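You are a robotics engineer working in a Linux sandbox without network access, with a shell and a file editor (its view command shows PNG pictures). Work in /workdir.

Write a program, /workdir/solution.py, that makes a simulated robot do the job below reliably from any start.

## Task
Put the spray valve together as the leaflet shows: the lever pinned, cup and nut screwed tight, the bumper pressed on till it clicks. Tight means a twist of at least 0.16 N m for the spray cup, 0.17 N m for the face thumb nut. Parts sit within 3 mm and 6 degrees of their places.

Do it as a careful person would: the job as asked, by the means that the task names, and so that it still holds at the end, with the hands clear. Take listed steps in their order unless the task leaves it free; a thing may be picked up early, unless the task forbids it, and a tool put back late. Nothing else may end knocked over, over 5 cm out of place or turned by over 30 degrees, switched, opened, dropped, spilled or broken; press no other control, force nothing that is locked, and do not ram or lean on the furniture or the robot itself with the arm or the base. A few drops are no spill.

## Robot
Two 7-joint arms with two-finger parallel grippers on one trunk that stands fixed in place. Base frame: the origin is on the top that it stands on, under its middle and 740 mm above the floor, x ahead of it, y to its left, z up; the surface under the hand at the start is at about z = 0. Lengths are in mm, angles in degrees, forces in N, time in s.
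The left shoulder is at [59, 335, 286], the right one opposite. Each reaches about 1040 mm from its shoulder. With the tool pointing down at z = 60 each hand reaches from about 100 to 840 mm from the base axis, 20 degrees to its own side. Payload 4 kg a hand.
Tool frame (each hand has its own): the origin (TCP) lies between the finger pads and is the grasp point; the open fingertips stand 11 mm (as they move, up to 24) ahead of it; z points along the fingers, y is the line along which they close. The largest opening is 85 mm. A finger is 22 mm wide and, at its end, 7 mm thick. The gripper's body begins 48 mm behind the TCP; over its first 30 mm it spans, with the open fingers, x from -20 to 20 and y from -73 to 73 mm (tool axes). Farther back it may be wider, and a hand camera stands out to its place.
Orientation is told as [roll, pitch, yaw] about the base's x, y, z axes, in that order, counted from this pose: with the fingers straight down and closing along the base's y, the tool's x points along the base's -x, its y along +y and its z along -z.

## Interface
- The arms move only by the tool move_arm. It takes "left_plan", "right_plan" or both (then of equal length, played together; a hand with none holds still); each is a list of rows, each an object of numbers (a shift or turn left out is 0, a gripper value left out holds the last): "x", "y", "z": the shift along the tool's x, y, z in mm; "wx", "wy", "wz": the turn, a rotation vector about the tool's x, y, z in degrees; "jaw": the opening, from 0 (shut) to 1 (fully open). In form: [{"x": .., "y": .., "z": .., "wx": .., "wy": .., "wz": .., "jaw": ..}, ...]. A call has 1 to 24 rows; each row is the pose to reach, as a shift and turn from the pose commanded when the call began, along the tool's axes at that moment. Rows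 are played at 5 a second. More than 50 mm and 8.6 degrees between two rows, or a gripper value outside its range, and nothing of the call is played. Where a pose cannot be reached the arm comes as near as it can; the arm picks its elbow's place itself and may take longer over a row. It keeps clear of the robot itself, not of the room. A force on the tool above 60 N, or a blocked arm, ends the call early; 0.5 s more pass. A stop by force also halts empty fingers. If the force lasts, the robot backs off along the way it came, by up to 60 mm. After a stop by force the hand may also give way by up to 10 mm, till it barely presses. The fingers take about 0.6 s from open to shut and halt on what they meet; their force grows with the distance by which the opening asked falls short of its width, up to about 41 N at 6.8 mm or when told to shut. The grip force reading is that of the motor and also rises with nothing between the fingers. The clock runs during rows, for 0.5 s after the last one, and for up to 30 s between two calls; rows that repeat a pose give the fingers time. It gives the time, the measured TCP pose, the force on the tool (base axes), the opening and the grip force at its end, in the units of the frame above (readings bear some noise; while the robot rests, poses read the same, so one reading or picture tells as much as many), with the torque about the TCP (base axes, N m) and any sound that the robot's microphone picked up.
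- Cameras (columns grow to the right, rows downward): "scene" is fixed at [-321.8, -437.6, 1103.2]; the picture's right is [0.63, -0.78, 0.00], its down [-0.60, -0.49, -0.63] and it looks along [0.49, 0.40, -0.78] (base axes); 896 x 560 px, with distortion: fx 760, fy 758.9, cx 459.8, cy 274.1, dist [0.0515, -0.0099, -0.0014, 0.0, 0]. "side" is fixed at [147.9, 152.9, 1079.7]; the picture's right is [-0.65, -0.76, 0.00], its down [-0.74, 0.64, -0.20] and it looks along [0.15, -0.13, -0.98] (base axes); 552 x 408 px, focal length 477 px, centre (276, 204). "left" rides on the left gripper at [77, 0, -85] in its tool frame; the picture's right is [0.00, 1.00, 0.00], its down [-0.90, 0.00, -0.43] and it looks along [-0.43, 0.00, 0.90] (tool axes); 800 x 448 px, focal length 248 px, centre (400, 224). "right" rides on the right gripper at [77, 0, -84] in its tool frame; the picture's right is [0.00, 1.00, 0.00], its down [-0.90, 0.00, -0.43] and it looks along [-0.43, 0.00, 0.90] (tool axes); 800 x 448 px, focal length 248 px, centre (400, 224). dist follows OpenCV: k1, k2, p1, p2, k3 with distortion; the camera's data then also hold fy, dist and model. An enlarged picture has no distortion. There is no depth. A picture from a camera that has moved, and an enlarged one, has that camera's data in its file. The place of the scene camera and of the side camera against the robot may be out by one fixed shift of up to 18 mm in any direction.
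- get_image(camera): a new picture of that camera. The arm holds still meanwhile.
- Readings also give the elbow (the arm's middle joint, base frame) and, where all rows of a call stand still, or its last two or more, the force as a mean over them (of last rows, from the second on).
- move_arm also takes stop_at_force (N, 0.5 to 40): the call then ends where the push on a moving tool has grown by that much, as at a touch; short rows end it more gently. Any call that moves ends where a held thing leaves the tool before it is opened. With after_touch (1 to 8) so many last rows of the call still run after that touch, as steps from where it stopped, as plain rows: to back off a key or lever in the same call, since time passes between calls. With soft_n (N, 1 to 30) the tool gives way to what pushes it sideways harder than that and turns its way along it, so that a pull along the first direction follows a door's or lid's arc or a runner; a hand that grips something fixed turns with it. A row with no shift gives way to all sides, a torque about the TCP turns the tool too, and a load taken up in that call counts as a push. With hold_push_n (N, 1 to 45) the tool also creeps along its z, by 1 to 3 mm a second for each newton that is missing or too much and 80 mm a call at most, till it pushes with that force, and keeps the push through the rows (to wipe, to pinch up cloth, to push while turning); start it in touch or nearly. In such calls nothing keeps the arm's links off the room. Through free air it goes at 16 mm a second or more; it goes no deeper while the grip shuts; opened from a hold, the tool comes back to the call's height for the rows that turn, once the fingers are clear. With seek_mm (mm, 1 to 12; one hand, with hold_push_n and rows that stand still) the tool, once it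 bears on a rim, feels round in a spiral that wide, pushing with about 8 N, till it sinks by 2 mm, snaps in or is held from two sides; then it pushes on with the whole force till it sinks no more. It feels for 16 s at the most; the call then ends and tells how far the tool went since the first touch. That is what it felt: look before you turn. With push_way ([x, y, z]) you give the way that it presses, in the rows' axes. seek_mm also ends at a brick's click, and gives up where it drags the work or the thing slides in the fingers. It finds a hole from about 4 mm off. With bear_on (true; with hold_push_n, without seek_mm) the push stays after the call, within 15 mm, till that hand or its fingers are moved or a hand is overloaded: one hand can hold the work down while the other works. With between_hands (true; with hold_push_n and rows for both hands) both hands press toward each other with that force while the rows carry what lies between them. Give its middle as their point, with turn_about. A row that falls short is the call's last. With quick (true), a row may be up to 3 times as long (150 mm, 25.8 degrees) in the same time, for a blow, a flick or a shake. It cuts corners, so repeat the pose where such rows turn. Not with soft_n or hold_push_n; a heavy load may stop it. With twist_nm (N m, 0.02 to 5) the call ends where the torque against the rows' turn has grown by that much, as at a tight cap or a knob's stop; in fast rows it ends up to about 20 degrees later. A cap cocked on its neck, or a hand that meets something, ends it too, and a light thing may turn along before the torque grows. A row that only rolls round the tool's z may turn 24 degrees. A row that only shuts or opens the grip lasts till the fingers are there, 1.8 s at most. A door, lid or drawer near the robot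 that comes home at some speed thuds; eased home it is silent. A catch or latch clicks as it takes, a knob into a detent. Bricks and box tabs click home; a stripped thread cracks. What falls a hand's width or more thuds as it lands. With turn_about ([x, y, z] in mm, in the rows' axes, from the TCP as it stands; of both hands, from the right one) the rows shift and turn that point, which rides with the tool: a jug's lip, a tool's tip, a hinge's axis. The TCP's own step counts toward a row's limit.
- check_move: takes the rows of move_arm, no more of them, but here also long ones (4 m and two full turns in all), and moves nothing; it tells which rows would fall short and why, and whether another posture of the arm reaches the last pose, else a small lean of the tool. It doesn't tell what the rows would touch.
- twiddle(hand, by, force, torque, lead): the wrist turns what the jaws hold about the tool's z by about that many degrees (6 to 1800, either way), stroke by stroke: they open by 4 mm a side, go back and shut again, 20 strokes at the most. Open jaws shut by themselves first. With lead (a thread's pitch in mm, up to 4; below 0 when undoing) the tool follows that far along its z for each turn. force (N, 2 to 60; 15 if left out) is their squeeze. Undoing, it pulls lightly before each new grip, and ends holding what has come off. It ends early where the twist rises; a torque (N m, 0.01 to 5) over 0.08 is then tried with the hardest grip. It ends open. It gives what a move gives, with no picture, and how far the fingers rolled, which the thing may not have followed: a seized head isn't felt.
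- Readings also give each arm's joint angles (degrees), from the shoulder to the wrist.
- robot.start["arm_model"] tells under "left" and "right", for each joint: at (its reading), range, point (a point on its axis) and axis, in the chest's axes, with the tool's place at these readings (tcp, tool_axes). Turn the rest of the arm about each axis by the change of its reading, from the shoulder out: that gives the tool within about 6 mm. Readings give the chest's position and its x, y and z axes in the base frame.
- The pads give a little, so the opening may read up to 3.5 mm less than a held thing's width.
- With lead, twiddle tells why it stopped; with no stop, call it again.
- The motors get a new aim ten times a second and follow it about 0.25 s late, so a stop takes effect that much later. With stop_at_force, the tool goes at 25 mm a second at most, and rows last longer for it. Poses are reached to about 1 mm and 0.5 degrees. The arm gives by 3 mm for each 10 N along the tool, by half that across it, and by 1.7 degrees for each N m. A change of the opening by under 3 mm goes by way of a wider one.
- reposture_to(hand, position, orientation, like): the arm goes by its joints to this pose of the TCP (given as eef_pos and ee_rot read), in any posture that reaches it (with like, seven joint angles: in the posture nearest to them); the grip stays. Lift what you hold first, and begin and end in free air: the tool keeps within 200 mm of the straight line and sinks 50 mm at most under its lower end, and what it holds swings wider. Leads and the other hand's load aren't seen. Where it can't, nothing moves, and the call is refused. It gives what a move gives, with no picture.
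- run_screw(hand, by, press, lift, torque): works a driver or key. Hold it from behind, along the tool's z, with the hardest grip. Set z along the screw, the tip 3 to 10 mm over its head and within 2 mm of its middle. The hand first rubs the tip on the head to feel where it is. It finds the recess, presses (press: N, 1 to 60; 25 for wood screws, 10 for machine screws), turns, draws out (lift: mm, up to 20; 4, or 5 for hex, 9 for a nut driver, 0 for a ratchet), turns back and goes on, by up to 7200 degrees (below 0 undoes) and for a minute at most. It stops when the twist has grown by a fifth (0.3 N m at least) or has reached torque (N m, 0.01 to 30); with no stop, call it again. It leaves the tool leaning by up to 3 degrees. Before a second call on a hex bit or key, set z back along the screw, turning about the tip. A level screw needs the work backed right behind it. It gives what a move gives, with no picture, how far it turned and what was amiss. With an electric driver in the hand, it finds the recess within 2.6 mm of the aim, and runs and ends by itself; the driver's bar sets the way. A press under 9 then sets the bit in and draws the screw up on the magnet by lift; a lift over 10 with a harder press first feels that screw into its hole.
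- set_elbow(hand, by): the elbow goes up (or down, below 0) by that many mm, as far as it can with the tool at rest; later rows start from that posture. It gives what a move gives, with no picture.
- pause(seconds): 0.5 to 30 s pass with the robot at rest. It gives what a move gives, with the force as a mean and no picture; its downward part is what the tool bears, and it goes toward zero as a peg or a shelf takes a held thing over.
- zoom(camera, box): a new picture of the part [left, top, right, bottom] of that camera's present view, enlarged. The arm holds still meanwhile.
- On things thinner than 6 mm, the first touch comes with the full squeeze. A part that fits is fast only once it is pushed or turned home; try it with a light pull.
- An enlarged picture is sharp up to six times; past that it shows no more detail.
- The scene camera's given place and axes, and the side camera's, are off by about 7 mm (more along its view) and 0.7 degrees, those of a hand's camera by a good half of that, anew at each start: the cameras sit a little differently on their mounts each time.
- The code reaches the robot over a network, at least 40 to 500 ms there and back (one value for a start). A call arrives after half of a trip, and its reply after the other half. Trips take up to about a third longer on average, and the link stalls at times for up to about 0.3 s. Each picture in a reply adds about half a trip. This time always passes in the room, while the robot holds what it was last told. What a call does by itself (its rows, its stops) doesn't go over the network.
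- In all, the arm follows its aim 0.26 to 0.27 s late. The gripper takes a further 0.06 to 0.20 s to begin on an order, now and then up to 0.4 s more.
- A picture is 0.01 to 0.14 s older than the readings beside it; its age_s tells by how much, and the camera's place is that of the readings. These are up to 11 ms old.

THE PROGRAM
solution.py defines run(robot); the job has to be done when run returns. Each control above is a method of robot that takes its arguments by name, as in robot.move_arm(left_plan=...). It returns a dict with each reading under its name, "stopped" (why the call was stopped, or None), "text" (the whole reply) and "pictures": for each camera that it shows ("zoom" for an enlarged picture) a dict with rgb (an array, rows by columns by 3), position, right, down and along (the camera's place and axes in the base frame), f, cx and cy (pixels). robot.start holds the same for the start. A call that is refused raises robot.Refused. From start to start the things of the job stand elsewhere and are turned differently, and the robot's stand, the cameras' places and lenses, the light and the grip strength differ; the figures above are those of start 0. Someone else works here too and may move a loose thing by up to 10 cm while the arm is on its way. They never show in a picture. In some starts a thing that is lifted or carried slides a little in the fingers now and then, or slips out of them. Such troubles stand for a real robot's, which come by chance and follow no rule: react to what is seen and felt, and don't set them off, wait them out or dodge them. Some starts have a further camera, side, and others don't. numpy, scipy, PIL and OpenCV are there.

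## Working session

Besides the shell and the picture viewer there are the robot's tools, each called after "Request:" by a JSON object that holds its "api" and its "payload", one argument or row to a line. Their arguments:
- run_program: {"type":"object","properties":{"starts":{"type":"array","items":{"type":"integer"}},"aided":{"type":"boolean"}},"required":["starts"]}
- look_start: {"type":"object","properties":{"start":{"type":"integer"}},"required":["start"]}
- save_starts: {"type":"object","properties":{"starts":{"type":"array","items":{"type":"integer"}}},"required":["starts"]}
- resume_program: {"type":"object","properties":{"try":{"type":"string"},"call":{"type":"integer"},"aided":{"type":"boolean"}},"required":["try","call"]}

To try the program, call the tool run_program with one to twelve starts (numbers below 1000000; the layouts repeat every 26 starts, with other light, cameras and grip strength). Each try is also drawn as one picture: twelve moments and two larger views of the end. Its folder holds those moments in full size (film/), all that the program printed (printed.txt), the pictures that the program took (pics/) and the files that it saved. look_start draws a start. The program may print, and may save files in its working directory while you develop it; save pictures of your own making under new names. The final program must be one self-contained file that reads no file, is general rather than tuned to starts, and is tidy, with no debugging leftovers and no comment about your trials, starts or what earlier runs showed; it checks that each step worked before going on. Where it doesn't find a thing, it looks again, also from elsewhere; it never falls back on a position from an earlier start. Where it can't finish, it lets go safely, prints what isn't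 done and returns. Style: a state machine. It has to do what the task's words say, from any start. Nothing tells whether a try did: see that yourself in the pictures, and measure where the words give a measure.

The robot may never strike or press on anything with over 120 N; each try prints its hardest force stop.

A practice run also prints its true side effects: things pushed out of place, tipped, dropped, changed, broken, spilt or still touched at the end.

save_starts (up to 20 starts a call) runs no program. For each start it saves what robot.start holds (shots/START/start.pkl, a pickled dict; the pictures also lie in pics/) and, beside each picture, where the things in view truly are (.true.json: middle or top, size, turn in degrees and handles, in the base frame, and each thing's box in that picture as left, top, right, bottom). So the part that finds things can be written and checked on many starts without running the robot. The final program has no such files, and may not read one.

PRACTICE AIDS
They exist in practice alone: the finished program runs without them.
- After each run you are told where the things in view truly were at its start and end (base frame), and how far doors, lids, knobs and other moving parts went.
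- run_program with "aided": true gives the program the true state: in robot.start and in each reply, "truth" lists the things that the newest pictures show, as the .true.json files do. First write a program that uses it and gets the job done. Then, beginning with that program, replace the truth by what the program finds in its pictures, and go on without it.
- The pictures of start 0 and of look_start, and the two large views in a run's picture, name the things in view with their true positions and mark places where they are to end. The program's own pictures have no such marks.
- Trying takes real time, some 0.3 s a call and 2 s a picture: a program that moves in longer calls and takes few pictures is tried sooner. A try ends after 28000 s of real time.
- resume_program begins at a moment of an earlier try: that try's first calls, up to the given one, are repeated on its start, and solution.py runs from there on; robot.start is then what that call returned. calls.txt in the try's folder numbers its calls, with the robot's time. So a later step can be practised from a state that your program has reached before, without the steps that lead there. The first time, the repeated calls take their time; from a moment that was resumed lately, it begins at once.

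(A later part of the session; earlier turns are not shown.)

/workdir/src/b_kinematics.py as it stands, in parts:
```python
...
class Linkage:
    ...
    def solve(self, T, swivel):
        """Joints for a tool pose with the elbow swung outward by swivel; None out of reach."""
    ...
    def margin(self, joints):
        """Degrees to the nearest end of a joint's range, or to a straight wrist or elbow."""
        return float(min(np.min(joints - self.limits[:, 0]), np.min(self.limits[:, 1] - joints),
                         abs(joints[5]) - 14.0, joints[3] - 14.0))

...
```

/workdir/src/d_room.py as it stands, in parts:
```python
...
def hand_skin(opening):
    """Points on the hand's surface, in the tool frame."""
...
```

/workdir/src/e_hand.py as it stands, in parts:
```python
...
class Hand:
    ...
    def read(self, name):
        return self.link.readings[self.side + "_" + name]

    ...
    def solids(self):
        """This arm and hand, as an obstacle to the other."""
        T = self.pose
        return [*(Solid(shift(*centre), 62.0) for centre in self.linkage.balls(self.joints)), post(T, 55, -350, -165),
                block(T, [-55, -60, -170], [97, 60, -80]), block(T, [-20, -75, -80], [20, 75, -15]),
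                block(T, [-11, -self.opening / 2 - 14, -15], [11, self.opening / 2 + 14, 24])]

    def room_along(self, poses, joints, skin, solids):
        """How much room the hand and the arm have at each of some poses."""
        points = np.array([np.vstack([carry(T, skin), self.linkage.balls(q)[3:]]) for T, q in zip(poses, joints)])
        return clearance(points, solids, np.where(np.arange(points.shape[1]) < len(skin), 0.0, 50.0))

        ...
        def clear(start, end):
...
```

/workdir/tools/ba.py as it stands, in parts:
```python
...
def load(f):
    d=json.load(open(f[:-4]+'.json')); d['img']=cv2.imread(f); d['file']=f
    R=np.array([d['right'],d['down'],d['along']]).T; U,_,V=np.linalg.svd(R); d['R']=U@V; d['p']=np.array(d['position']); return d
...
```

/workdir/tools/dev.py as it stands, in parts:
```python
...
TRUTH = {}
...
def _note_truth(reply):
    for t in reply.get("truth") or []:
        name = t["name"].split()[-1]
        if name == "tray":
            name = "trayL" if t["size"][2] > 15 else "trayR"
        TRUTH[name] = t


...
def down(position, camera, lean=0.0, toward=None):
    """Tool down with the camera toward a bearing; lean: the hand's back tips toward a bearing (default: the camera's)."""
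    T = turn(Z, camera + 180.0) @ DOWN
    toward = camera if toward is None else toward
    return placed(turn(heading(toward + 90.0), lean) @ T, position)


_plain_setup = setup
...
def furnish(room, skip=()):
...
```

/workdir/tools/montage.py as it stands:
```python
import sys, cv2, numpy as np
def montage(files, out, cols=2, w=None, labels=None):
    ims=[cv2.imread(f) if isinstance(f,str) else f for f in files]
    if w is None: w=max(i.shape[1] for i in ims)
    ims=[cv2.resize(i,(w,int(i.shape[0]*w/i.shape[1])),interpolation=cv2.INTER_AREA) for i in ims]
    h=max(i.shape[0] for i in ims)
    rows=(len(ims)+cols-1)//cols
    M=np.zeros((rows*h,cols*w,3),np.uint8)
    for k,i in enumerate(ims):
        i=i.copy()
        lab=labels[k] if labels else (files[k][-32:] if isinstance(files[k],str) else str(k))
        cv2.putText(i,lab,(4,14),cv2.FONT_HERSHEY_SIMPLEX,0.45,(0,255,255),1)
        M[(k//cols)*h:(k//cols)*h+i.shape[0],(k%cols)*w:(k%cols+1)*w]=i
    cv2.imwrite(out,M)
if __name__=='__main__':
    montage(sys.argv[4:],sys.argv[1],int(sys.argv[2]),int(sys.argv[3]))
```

View /workdir/tmp/m.png

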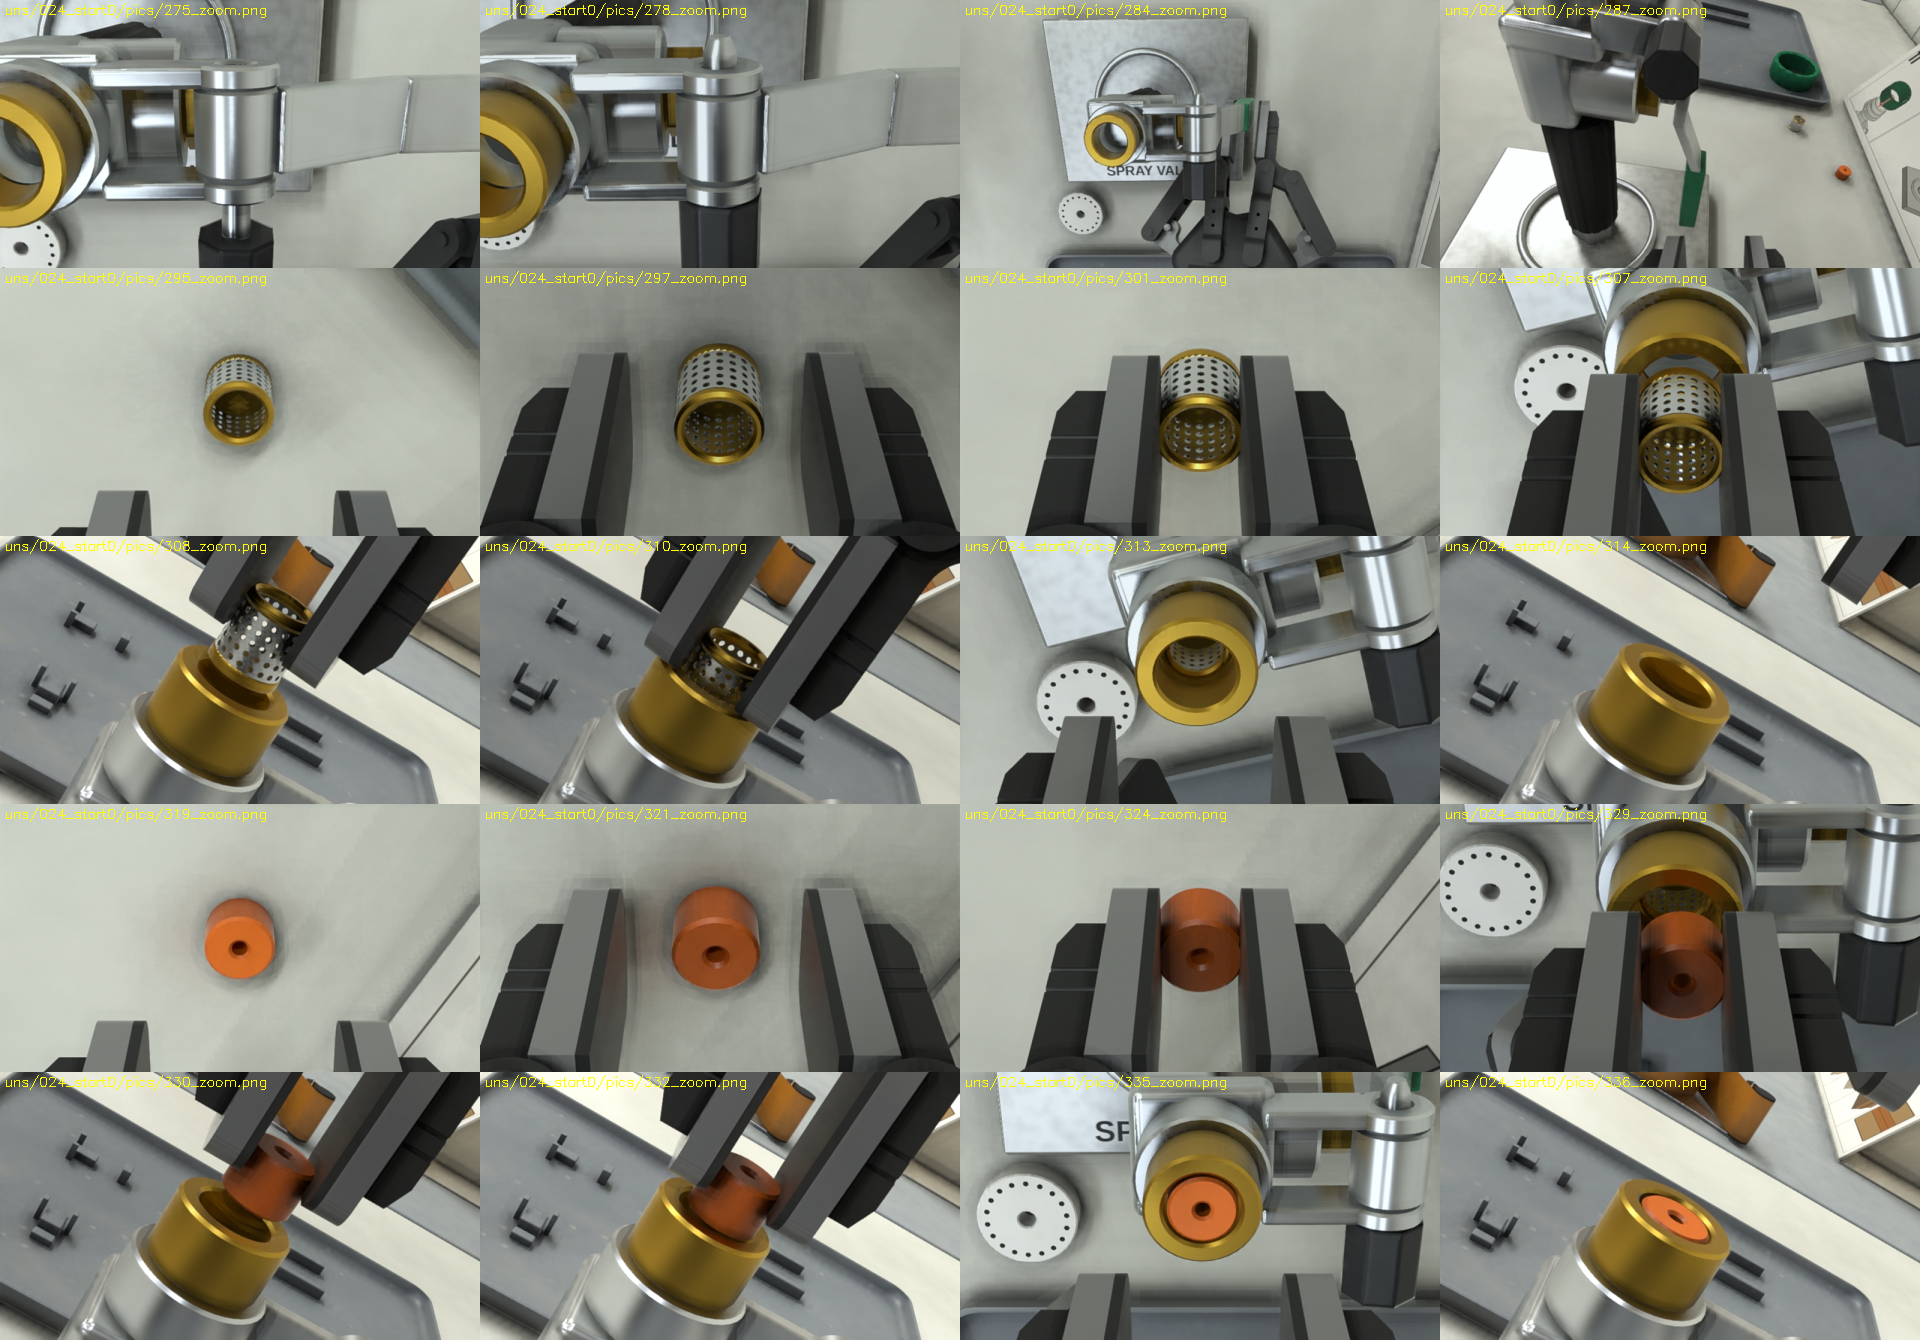

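```bash
cd /workdir; cat >> tools/L.py <<'EOF'
class Fake:
    class Refused(Exception): pass
def fake(n=0):
    rb=Fake(); rb.start=pickle.load(open('/workdir/shots/%d/start.pkl'%n,'rb'))
    link,L,R=_plain_setup(rb); TRUTH.clear()
    for f in glob.glob('/workdir/shots/%d/pics/*.true.json'%n): _note_truth({'truth':json.load(open(f))['things']})
    furnish(L.room); return link,L,R
EOF
cat > tmp/t.py <<'EOF'
exec(open('/workdir/tools/L.py').read())
link,L,R=fake()
for b in (0,90):
    T=down([274,-230,48],b)
    for sw in (-15,0,15,30,45,60):
        q=R.linkage.solve(T,sw); print(b,sw,q,R.linkage.margin(q), R.room_along([T],[q],hand_skin(70),R.room.solids(['cup'])))
EOF
python tmp/t.py
```

```text
0 -15 [ 49.02  28.24  31.56 144.32 -53.04  18.05  31.04] 0.6805981304300985 [17.84]
0 0 [ 25.06  25.15   0.   144.32   0.    10.53 -25.06] -3.4710425444196176 [17.84]
0 15 [  1.09  28.24 -31.56 144.32  53.04  18.05 -81.15] 0.6805981304300985 [17.84]
0 30 [-14.22  35.9  -54.67 144.32  67.62  31.16 -98.89] 0.6805981304300985 [17.84]
0 45 [ -22.02   45.81  -70.67  144.32   72.46   45.2  -107.11] 0.6805981304300985 [17.84]
0 60 [ -25.29   56.64  -82.81  144.32   74.12   59.49 -112.51] 0.6805981304300985 [17.84]
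90 -15 [ 49.02  28.24  31.56 144.32 -53.04  18.05 121.04] 0.6805981304300985 [17.84]
90 0 [ 25.06  25.15   0.   144.32   0.    10.53  64.94] -3.4710425444196176 [17.84]
90 15 [  1.09  28.24 -31.56 144.32  53.04  18.05   8.85] 0.6805981304300985 [17.84]
90 30 [-14.22  35.9  -54.67 144.32  67.62  31.16  -8.89] 0.6805981304300985 [17.84]
90 45 [-22.02  45.81 -70.67 144.32  72.46  45.2  -17.11] 0.6805981304300985 [17.84]
90 60 [-25.29  56.64 -82.81 144.32  74.12  59.49 -22.51] 0.6805981304300985 [17.84]
```

```bash
cd /workdir && ls && wc -l src/*.py tools/* exp/* && cat src/a_geometry.py src/b_kinematics.py src/c_camera.py
```

```text
__pycache__
exp
pics
runs
shots
solution.py
src
start0
tmp
tools
  101 src/a_geometry.py
   86 src/b_kinematics.py
   66 src/c_camera.py
  110 src/d_room.py
  264 src/e_hand.py
  110 src/f_shapes.py
  165 src/g_fitting.py
   65 tools/L.py
   16 tools/ba.py
  126 tools/dev.py
   37 tools/geo.py
    4 tools/last.sh
   58 tools/lib0.py
    3 tools/mk.sh
   16 tools/montage.py
    2 tools/pr.sh
   50 exp/e1.py
   36 exp/e10.py
   45 exp/e2.py
   47 exp/e3.py
   45 exp/e4.py
   29 exp/e5.py
   12 exp/e6.py
   26 exp/e7.py
   22 exp/e8.py
   59 exp/e9.py
 1600 total
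import numpy as np
import cv2
from scipy import ndimage, optimize, sparse
from scipy.sparse import csgraph
from scipy.spatial.transform import Rotation


# ---------------------------------------------------------------- geometry
# A pose is a 4 x 4 matrix. Lengths are in mm, angles in degrees.

X, Y, Z = np.eye(3)
DOWN = np.diag([-1.0, 1.0, -1.0, 1.0])


def unit(v):
    v = np.asarray(v, float)
    return v / np.maximum(np.linalg.norm(v, axis=-1, keepdims=True), 1e-12)


def norm(v):
    return float(np.linalg.norm(v))


def wrap(angle):
    return (angle + 180.0) % 360.0 - 180.0


def heading(angle):
    return np.array([np.cos(np.radians(angle)), np.sin(np.radians(angle)), 0.0])


def bearing(v):
    return float(np.degrees(np.arctan2(v[1], v[0])))


def angle_between(a, b):
    return float(np.degrees(np.arccos(np.clip(unit(a) @ unit(b), -1.0, 1.0))))


def pose(rotation, position):
    T = np.eye(4)
    T[:3, :3], T[:3, 3] = rotation, position
    return T


def shift(x=0.0, y=0.0, z=0.0):
    return pose(np.eye(3), [x, y, z])


def turn(axis, angle=1.0):
    """Turn about an axis; with no angle the axis is a rotation vector."""
    return pose(cv2.Rodrigues(np.radians(np.asarray(axis, float) * angle))[0], 0.0)


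def turn_vector(T):
    return np.degrees(Rotation.from_matrix(T[:3, :3]).as_rotvec())


def swing(a, b):
    """The least turn that takes direction a to direction b."""
    axis = np.cross(a, b)
    if norm(axis) < 1e-9:
        axis = np.cross(a, X if abs(a[0]) < 0.9 else Y)
    return turn(unit(axis), angle_between(a, b))


def inverse(T):
    return pose(T[:3, :3].T, -T[:3, :3].T @ T[:3, 3])


def carry(T, points):
    return np.asarray(points, float) @ T[:3, :3].T + T[:3, 3]


def placed(T, position):
    return pose(T[:3, :3], position)


def raised(T, height):
    return shift(z=height) @ T


def apart(A, B):
    """Distance and angle between two poses."""
    return norm(A[:3, 3] - B[:3, 3]), norm(turn_vector(inverse(A) @ B))


def from_reading(position, angles):
    return pose(Rotation.from_euler("xyz", angles, degrees=True).as_matrix(), position) @ DOWN


def to_reading(T):
    angles = Rotation.from_matrix((T @ DOWN)[:3, :3]).as_euler("xyz", degrees=True)
    return [float(v) for v in T[:3, 3]], [float(v) for v in angles]


def blend(A, B, step=45.0, turn_step=8.0):
    """Poses on the straight way from A (left out) to B."""
    vector = turn_vector(inverse(A) @ B)
    count = np.ceil(max(norm(B[:3, 3] - A[:3, 3]) / step, norm(vector) / turn_step, 1.0) - 1e-6)
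    return [placed(A @ turn(vector, s), A[:3, 3] + s * (B[:3, 3] - A[:3, 3])) for s in np.arange(1, count + 1) / count]


# -------------------------------------------------------------- kinematics

class Linkage:
    """One arm as a ball joint, an elbow and a ball joint: near enough to plan with."""

    def __init__(self, model, chest, side):
        points = np.array(model["point"], float) + chest
        self.shoulder = np.array([points[0, 0], points[0, 1], points[1, 2]])
        self.upper = norm(points[3] - points[1])
        self.fore = norm(points[5] - points[3])
        self.hand = norm(np.array(model["tcp"]) + chest - points[5])
        self.limits = np.array(model["range"], float)
        self.out = 1.0 if side == "left" else -1.0
        self.signs = np.array([-self.out, 1, self.out, 1, self.out, 1, self.out])
        self.rest = self.solve(placed(turn(Z, 180.0) @ DOWN, self.shoulder + [330.0, 30.0 * self.out, 90.0]), 15.0)

    def forward(self, joints):
        """The tool's pose, the elbow and the wrist."""
        q = np.asarray(joints, float) * self.signs
        A = shift(*self.shoulder) @ turn(Z, q[0]) @ turn(Y, q[1]) @ turn(Z, q[2]) @ shift(z=self.upper)
        B = A @ turn(Y, q[3]) @ shift(z=self.fore)
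        T = B @ turn(Z, q[4]) @ turn(Y, q[5]) @ turn(Z, q[6] + 180.0) @ shift(z=self.hand)
        return T, A[:3, 3], B[:3, 3]

    def solve(self, T, swivel):
        """Joints for a tool pose with the elbow swung outward by swivel; None out of reach."""
        reach = T[:3, 3] - self.hand * T[:3, 2] - self.shoulder
        length = norm(reach)
        if not abs(self.upper - self.fore) + 1.0 < length < self.upper + self.fore - 1.0:
            return None
        along = reach / length
        up = turn(along, -self.out * swivel)[:3, :3] @ unit(Z - along * along[2])
        foot = (self.upper ** 2 - self.fore ** 2 + length ** 2) / (2 * length)
        elbow = foot * along + np.sqrt(self.upper ** 2 - foot ** 2) * up
        upper, fore = unit(elbow), unit(reach - elbow)
        hinge = unit(np.cross(upper, fore))
        A = np.stack([np.cross(hinge, upper), hinge, upper], 1)
        B = np.stack([np.cross(hinge, fore), hinge, fore], 1)
        W = B.T @ T[:3, :3] @ np.diag([-1.0, -1.0, 1.0])
        joints = wrap(np.array([*self.euler(A), angle_between(upper, fore), *self.euler(W)]) * self.signs)
        return self.mirrored(joints) if upper[:2] @ reach[:2] < 0 else joints

    @staticmethod
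    def mirrored(joints):
        """The same posture with the shoulder turned round."""
        return wrap(joints * [1, -1, 1, 1, 1, 1, 1] + [180, 0, 180, 0, 0, 0, 0])

    @staticmethod
    def euler(R):
        return np.degrees([np.arctan2(R[1, 2], R[0, 2]), np.arccos(np.clip(R[2, 2], -1, 1)),
                           np.arctan2(R[2, 1], -R[2, 0])])

    def margin(self, joints):
        """Degrees to the nearest end of a joint's range, or to a straight wrist or elbow."""
        return float(min(np.min(joints - self.limits[:, 0]), np.min(self.limits[:, 1] - joints),
                         abs(joints[5]) - 14.0, joints[3] - 14.0))

    def effort(self, start, goal):
        """What it costs to go from one posture to another and to work there."""
        return float(np.abs(goal - start).max() + 0.2 * norm(goal - start) + 7.0 * max(0.0, 20.0 - self.margin(goal)))

    def posture(self, T, start):
        """The handiest posture for a tool pose, elbow up and a little out; None out of reach."""
        choices = []
        for swivel in (15, 0, 30, 45, -15, 60):
            joints = self.solve(T, swivel)
            if joints is None:
                return None
            choices.append((self.effort(start, joints) + 0.6 * abs(swivel - 15), len(choices), joints))
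        return min(choices)[2]

    def sweep(self, A, start, B, goal):
        """The tool's poses and the joints from A to B while the joints go straight from start to goal."""
        count = int(max(np.abs(goal - start).max() / 9.0, np.abs(goal - start)[:4].max() / 2.5)) + 2
        shares = np.linspace(0, 1, count)
        joints = [start + s * (goal - start) for s in shares]
        poses = [self.forward(q)[0] for q in joints]
        first, last = A[:3, 3] - poses[0][:3, 3], B[:3, 3] - poses[-1][:3, 3]
        return [shift(*(1 - s) * first + s * last) @ P for s, P in zip(shares, poses)], joints

    def balls(self, joints):
        """Points along the upper arm and the forearm."""
        _, elbow, wrist = self.forward(joints)
        return np.vstack([np.linspace(self.shoulder, elbow, 8)[2:], np.linspace(elbow, wrist, 7)])


# ----------------------------------------------------------------- cameras

MOUNT = shift(76.8, 0.0, -84.6) @ turn(Y, -25.5) @ turn(Z, 90.0)
FOCAL, WIDTH, HEIGHT = 248.1, 800, 448


class View:
    """A picture with the pose of its camera (x right, y down, z along)."""

    def __init__(self, picture, correction=np.eye(4)):
        axes = np.array([picture["right"], picture["down"], picture["along"]], float).T
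        u, _, vt = np.linalg.svd(axes)
        self.given = pose(u @ vt, picture["position"])
        self.pose = self.given @ correction
        self.rgb = np.ascontiguousarray(picture["rgb"], dtype=np.uint8)
        self.focal = np.array([picture["f"], picture.get("fy", picture["f"])], float)
        self.centre = np.array([picture["cx"], picture["cy"]], float) - 0.5
        self.distortion = np.array(picture.get("dist") or np.zeros(5), float)
        self.size = np.array(self.rgb.shape[1::-1])
        self.tool, self.opening = None, None

    @property
    def eye(self):
        return self.pose[:3, 3]

    def project(self, points):
        c = (np.asarray(points, float) - self.eye) @ self.pose[:3, :3]
        xy = c[..., :2] / np.maximum(c[..., 2:], 1e-3)
        if self.distortion.any():
            k1, k2, p1, p2, k3 = self.distortion
            x, y = np.moveaxis(np.clip(xy, -1.5, 1.5), -1, 0)
            r = x * x + y * y
            gain = 1 + r * (k1 + r * (k2 + r * k3))
            xy = np.stack([x * gain + 2 * p1 * x * y + p2 * (r + 2 * x * x),
                           y * gain + p1 * (r + 2 * y * y) + 2 * p2 * x * y], -1)
        return xy * self.focal + self.centre

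    def rays(self, pixels):
        xy = (np.asarray(pixels, float) - self.centre) / self.focal
        return unit(np.concatenate([xy, np.ones_like(xy[..., :1])], -1) @ self.pose[:3, :3].T)

    def on_level(self, pixels, height):
        rays = self.rays(pixels)
        return self.eye + rays * ((height - self.eye[2]) / np.minimum(rays[..., 2:], -1e-3))

    def contains(self, pixels, border=2.0):
        return np.all((pixels >= border) & (pixels <= self.size - 1 - border), -1)


def sample(image, pixels):
    """The image's values at pixels (an array of any shape by 2)."""
    flat = np.clip(pixels, -1e4, 1e4).reshape(-1, 2).astype(np.float32)
    count = len(flat)
    grid = np.zeros((-(-max(count, 1) // 1024) * 1024, 2), np.float32)
    grid[:count] = flat
    values = cv2.remap(image, grid.reshape(-1, 1024, 2), None, cv2.INTER_LINEAR, borderMode=cv2.BORDER_REPLICATE)
    return values.reshape(len(grid), -1)[:count].reshape(pixels.shape[:-1] + image.shape[2:])


def aimed(eye, target, side):
    """The tool pose that puts its camera at eye, looking at target, the camera toward side."""
    along = unit(np.asarray(target, float) - eye)
    right = unit(np.cross(along, side))
    return pose(np.stack([right, np.cross(along, right), along], 1), eye) @ inverse(MOUNT)
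```

```bash
cd /workdir && cat src/d_room.py src/e_hand.py
```

```text
# --------------------------------------------------------------- clearance

FULL_OPENING = 85.0


def tip_reach(opening):
    """How far the fingertips stand ahead of the TCP."""
    return 24.3 - 57.15 + np.sqrt(57.15 ** 2 - (opening / 2 - 5.6) ** 2)


def spaced(corners, spacing):
    corners = np.asarray(corners, float)
    return np.vstack([np.linspace(a, b, int(norm(b - a) / spacing) + 2) for a, b in zip(corners, corners[1:])])


def box_skin(low, high, spacing=9.0):
    axes = [np.linspace(a, b, int((b - a) / spacing) + 2) for a, b in zip(low, high)]
    points = np.stack(np.meshgrid(*axes), -1).reshape(-1, 3)
    return points[np.any((points == low) | (points == high), 1)]


def tube_skin(radius, first, last, spacing=14.0):
    return np.array([radius * heading(a) + z * Z for z in np.arange(first, last, spacing) for a in range(0, 360, 18)])


HAND_BACK = np.vstack([
    box_skin([-30, -42, -100], [30, 42, -66]), tube_skin(40, -170, -95), tube_skin(47, -355, -170, 20.0),
    box_skin([-55, -15, -120], [-32, 15, -84]), box_skin([63, -17, -114], [97, 17, -82]),
    box_skin([32, -46, -166], [78, 46, -138], 14.0)])


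def hand_skin(opening):
    """Points on the hand's surface, in the tool frame."""
    inner, tip = opening / 2, tip_reach(opening)
    spread = opening / FULL_OPENING
    finger = spaced([(inner, tip - 37), (inner, tip), (inner + 8.5, tip), (inner + 8.5, tip - 6),
                     (inner + 13, tip - 10), (inner + 14, tip - 30)], 3.0)
    links = spaced([(inner + 1, tip - 40), (inner + 18, tip - 37), (inner + 33, tip - 49),
                    (63 + 12 * spread, -60 - 22 * spread), (56 + 14 * spread, -72 - 22 * spread), (40, -92)], 5.0)
    palm = spaced([(0, -48), (inner + 1, min(tip - 40, -48))], 6.0)
    half = [(x, y, z) for outline, xs in ((finger, np.linspace(-11, 11, 5)), (links, np.linspace(-16, 16, 5)),
                                          (palm, (-20, 0, 20))) for x in xs for y, z in outline]
    return np.vstack([half, np.array(half) * [1, -1, 1], HAND_BACK])


class Solid:
    """A box (three half sizes), a cylinder (radius and half height) or a ball (radius) round a pose."""

    def __init__(self, T, *half):
        self.inverse, self.half = inverse(T), np.array(half, float)

    def distance(self, points):
        local = np.abs(carry(self.inverse, points))
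        if len(self.half) == 1:
            return np.linalg.norm(local, axis=-1) - self.half[0]
        if len(self.half) == 2:
            local = np.stack([np.hypot(local[..., 0], local[..., 1]), local[..., 2]], -1)
        beyond = local - self.half
        return np.linalg.norm(np.maximum(beyond, 0), axis=-1) + np.minimum(beyond.max(-1), 0)


def block(T, low, high):
    low, high = np.array(low, float), np.array(high, float)
    return Solid(T @ shift(*(low + high) / 2), *(high - low) / 2)


def post(T, radius, bottom, top):
    return Solid(T @ shift(z=(bottom + top) / 2), radius, (top - bottom) / 2)


def clearance(points, solids, radii=0.0):
    """For each set of points (or of balls), the least distance to the solids; at most 60 mm."""
    least = np.full(points.shape[:-2], 60.0)
    flat = points.reshape(-1, 3)
    sparse_points = flat[::7]
    for solid in solids:
        if len(flat) < 400 or solid.distance(sparse_points).min() < 220.0:
            least = np.minimum(least, (solid.distance(points) - radii).min(-1))
    return least


def body_solids(B, top=180.0):
    return [block(B, [-75, -60, 0], [75, 60, 16]), post(B, 15, 16, 114), block(B, [-15, -15, 114], [15, 15, 156]),
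            block(B, [0, -15, 116], [25, 15, 146]), block(B, [15, -12.5, 150], [44, 12.5, 164]), post(B, 14, 156, top)]


def tray_solids(T):
    rims = [block(T, [-170, y - 6, 0], [170, y + 6, 14]) for y in (-124, 124)]
    rims += [block(T, [x - 6, -130, 0], [x + 6, 130, 14]) for x in (-164, 164)]
    return rims + [block(T, [-170, -130, 0], [170, 130, 4])]


def leaflet_solids(T):
    """T: the middle of the front foot, x pointing into the leaflet."""
    return [block(T @ turn(Y, 20.0), [0, -212, -10], [40, 212, 285]), block(T, [96, -212, 0], [200, 212, 265])]


class Room:
    """What stands about, by name."""

    def __init__(self):
        self.things = {"table": [block(np.eye(4), [-2000, -2000, -500], [2000, 2000, 0])],
                       "trunk": [post(np.eye(4), 58, 0, 125), block(np.eye(4), [-110, -45, 115], [100, 45, 150]),
                                 post(np.eye(4), 32, 0, 1500), post(shift(60, 330), 60, 0, 340),
                                 post(shift(60, -330), 60, 0, 340)]}

    def solids(self, without=()):
        return [solid for name, solids in self.things.items() if name not in without for solid in solids]


# ------------------------------------------------------------------- hands

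class Trouble(Exception):
    """A step did not go as planned."""


class Link:
    """The line to the robot; it keeps the newest readings."""

    def __init__(self, robot):
        self.robot = robot
        self.readings = dict(robot.start)

    def call(self, name, **arguments):
        reply = getattr(self.robot, name)(**arguments)
        if name != "check_move":
            self.readings.update(reply)
        return reply


class Hand:
    def __init__(self, link, room, side):
        self.link, self.room, self.side = link, room, side
        self.other = None
        self.load = np.zeros((0, 3))
        start = link.robot.start
        self.linkage = Linkage(start["arm_model"][side], np.array(start["chest position"]), side)
        self.correction = np.eye(4)
        self.bias = np.zeros(3)
        self.aim = self.reading
        self.note_bias(View(start["pictures"][side]))

    def read(self, name):
        return self.link.readings[self.side + "_" + name]

    @property
    def reading(self):
        return from_reading(self.read("eef_pos"), self.read("ee_rot"))

    @property
    def pose(self):
        return shift(*self.bias) @ self.reading

    @property
    def joints(self):
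        return np.array(self.read("joint angles"), float)

    @property
    def opening(self):
        return float(self.read("gripper_width"))

    @property
    def force(self):
        return np.array(self.read("contact_force"), float)

    def note_bias(self, view):
        """A picture tells the tool's place more exactly than the pose reading does."""
        bias = (view.given @ inverse(MOUNT))[:3, 3] - self.reading[:3, 3]
        if norm(bias) < 2.5:
            self.bias = bias

    # -- moving

    def rows(self, poses, opening=None):
        rows, last = [], np.zeros(3)
        for T in poses:
            step = inverse(self.aim) @ shift(*-self.bias) @ T
            vector = turn_vector(step)
            last = min((vector + 360.0 * k * unit(vector) for k in (-1, 0, 1)), key=lambda v: norm(v - last))
            row = dict(zip(("x", "y", "z", "wx", "wy", "wz"), map(float, [*step[:3, 3], *last])))
            if opening is not None:
                row["jaw"] = float(np.clip(opening / FULL_OPENING, 0.0, 1.0))
            rows.append(row)
        return rows

    @property
    def goal(self):
        """The pose that the hand was last told to take."""
        return shift(*self.bias) @ self.aim

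    def play(self, poses, opening=None, **options):
        """Go through the poses; the reply of the last call, which may have been stopped."""
        for first in range(0, len(poses), 24):
            batch = poses[first:first + 24]
            reply = self.link.call("move_arm", **{self.side + "_plan": self.rows(batch, opening)}, **options)
            self.aim = shift(*-self.bias) @ batch[-1]
            distance, angle = apart(self.aim, self.reading)
            if reply["stopped"] or "hold_push_n" in options or "soft_n" in options or distance > 12.0 or angle > 5.0:
                self.aim = self.reading
                break
        return reply

    def line(self, T, step=45.0, opening=None, **options):
        return self.play(blend(self.goal, T, step, min(8.0, step)), opening, **options)

    def slide(self, vector, step=45.0, opening=None, **options):
        return self.line(shift(*vector) @ self.goal, step, opening, **options)

    def set_fingers(self, opening, rows=1):
        return self.play([self.goal] * rows, opening)

    def settle(self, T, across=Z, within=0.3):
        """Come to T in free air and trim what is left of the error across a direction."""
        self.line(T, 15.0)
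        for _ in range(4):
            error = T[:3, 3] - self.pose[:3, 3]
            error -= across * (error @ across)
            if norm(error) <= within:
                break
            self.slide(0.7 * error)

    def work(self, name, **arguments):
        """A control that moves the hand by itself."""
        reply = self.link.call(name, hand=self.side, **arguments)
        self.aim = self.reading
        return reply

    def solids(self):
        """This arm and hand, as an obstacle to the other."""
        T = self.pose
        return [*(Solid(shift(*centre), 62.0) for centre in self.linkage.balls(self.joints)), post(T, 55, -350, -165),
                block(T, [-55, -60, -170], [97, 60, -80]), block(T, [-20, -75, -80], [20, 75, -15]),
                block(T, [-11, -self.opening / 2 - 14, -15], [11, self.opening / 2 + 14, 24])]

    def room_along(self, poses, joints, skin, solids):
        """How much room the hand and the arm have at each of some poses."""
        points = np.array([np.vstack([carry(T, skin), self.linkage.balls(q)[3:]]) for T, q in zip(poses, joints)])
        return clearance(points, solids, np.where(np.arange(points.shape[1]) < len(skin), 0.0, 50.0))

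    def halts(self, T, joints):
        """Places to halt at near a pose: drawn back, raised, or upright high above it."""
        halts = []
        for back, up in ((50, 0), (110, 0), (0, 70), (40, 130), (0, max(300.0 - T[2, 3], 40.0)), (90, 220)):
            P = raised(T @ shift(z=-back), up)
            near = self.linkage.posture(P, joints)
            if near is not None and self.linkage.margin(near) > -5.0:
                halts.append((P, near))
        away = (T[:3, 3] - self.linkage.shoulder) * [1, 1, 0]
        for reach, height in ((np.clip(norm(away), 300.0, 560.0), 320.0), (330.0, 420.0)):
            spot = self.linkage.shoulder * [1, 1, 0] + reach * unit(away) + height * Z
            near = self.linkage.solve(placed(DOWN, spot), 15.0)
            near[6] = np.clip(joints[6], -160.0, 160.0)
            halts.append((placed(self.linkage.forward(near)[0], spot), near))
        return halts

    def route(self, T, barred):
        """The quickest clear way to T as a list of halts (pose and joints), or None."""
        goal = self.linkage.posture(T, self.joints)
        if goal is None:
            return None
        skin = np.vstack([hand_skin(self.opening)[::3], self.load])
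        solids = self.room.solids() + self.other.solids()
        stops = [(self.pose, self.joints), (T, goal)]
        ends = list(zip([self.pose, T], self.room_along(*zip(*stops), skin, solids)))
        stops += self.halts(*stops[0]) + self.halts(*stops[1])
        stops.append((self.linkage.forward(self.linkage.rest)[0], self.linkage.rest))

        def clear(start, end):
            poses, joints = self.linkage.sweep(*start, *end)
            places = np.array([P[:3, 3] for P in poses])
            bulge = np.linalg.norm(places - np.linspace(places[0], places[-1], len(poses)), axis=1).max()
            if bulge > 170.0 or places[:, 2].min() < places[[0, -1], 2].min() - 40.0:
                return False
            wanted = [min(28.0, *(room + 0.15 * np.dot(apart(P, E), [1, 2]) for E, room in ends)) - 2.0 for P in poses]
            return bool(np.all(self.room_along(poses, joints, skin, solids) >= wanted))

        postures = np.array([joints for _, joints in stops])
        lengths = np.abs(postures[:, None] - postures).max(2) + 22.0
        for start, end in barred:
            lengths[np.ix_(np.abs(postures - start).max(1) < 6.0, np.abs(postures - end).max(1) < 1.0)] = 0.0
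        tried = set()
        while True:
            before = csgraph.dijkstra(lengths, indices=0, return_predecessors=True)[1]
            if before[1] < 0:
                return None
            path = [1]
            while path[0] != 0:
                path.insert(0, before[path[0]])
            for leg in zip(path, path[1:]):
                if leg not in tried and not clear(stops[leg[0]], stops[leg[1]]):
                    lengths[leg] = lengths[leg[::-1]] = 0.0
                    break
                tried.add(leg)
            else:
                return [stops[i] for i in path[1:]]

    def drive(self, T, joints):
        """Go to T by the joints; False if the robot will not."""
        position, orientation = to_reading(shift(*-self.bias) @ T)
        try:
            self.work("reposture_to", position=position, orientation=orientation, like=[float(q) for q in joints])
        except self.link.robot.Refused:
            return False
        distance, angle = apart(self.pose, T)
        if distance > 8.0 or angle > 4.0:
            raise Trouble("the %s arm was stopped on its way" % self.side)
        self.aim = shift(*-self.bias) @ T
        return True

    def travel(self, T, opening=None):
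        """Go to T by a way that keeps clear of the room and of the other arm."""
        barred = []
        while len(barred) < 5:
            halts = self.route(T, barred)
            if halts is None:
                break
            for halt in halts:
                if not self.drive(*halt):
                    barred.append((self.joints, halt[1]))
                    break
            else:
                if opening is not None and abs(opening - self.opening) > 1.5:
                    self.set_fingers(opening)
                return
        raise Trouble("the %s hand finds no way to its goal" % self.side)

    def cost(self, T, opening, without=(), room=12.0):
        """How much effort it takes to bring the hand to T; None if it cannot stand there."""
        joints = self.linkage.posture(T, self.joints)
        if joints is None or self.linkage.margin(joints) < 4.0:
            return None
        solids = self.room.solids(without) + self.other.solids()
        if self.room_along([T], [joints], np.vstack([hand_skin(opening), self.load]), solids)[0] < room:
            return None
        return self.linkage.effort(self.joints, joints)

    # -- looking

    def watch(self, eyes, target):
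        """Bring the camera to the handiest of these places, looking at the target."""
        choices = []
        for eye in eyes:
            along = unit(np.asarray(target) - eye)
            first = unit(np.cross(along, X if abs(along[0]) < 0.9 else Y))
            for roll in range(0, 360, 30):
                T = aimed(np.asarray(eye, float), target, carry(turn(along, roll), first))
                cost = self.cost(T, FULL_OPENING, room=15.0)
                if cost is not None:
                    choices.append((cost, len(choices), T))
        for _, _, T in sorted(choices)[:3]:
            try:
                return self.travel(T, FULL_OPENING)
            except Trouble:
                continue
        raise Trouble("the %s camera finds no place to look from" % self.side)

    def look(self, point=None, radius=None):
        """A picture of this hand's camera, enlarged to hold a ball of that radius round the point."""
        if point is None:
            picture = self.link.call("get_image", camera=self.side)["pictures"][self.side]
        else:
            c = carry(inverse(self.pose @ MOUNT @ self.correction), point)
            half = np.clip(FOCAL * radius * norm(c) / max(c[2], 1.0) ** 2, HEIGHT / 12, HEIGHT / 2)
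            half = np.array([half * WIDTH / HEIGHT, half])
            middle = np.array([WIDTH, HEIGHT]) / 2
            middle = np.clip(middle + FOCAL * c[:2] / max(c[2], 1.0), half, 2 * middle - half)
            box = [int(round(v)) for v in (*(middle - half), *(middle + half))]
            picture = self.link.call("zoom", camera=self.side, box=box)["pictures"]["zoom"]
        view = View(picture, self.correction)
        self.note_bias(view)
        view.tool, view.opening = view.given @ inverse(MOUNT), self.opening
        return view
```

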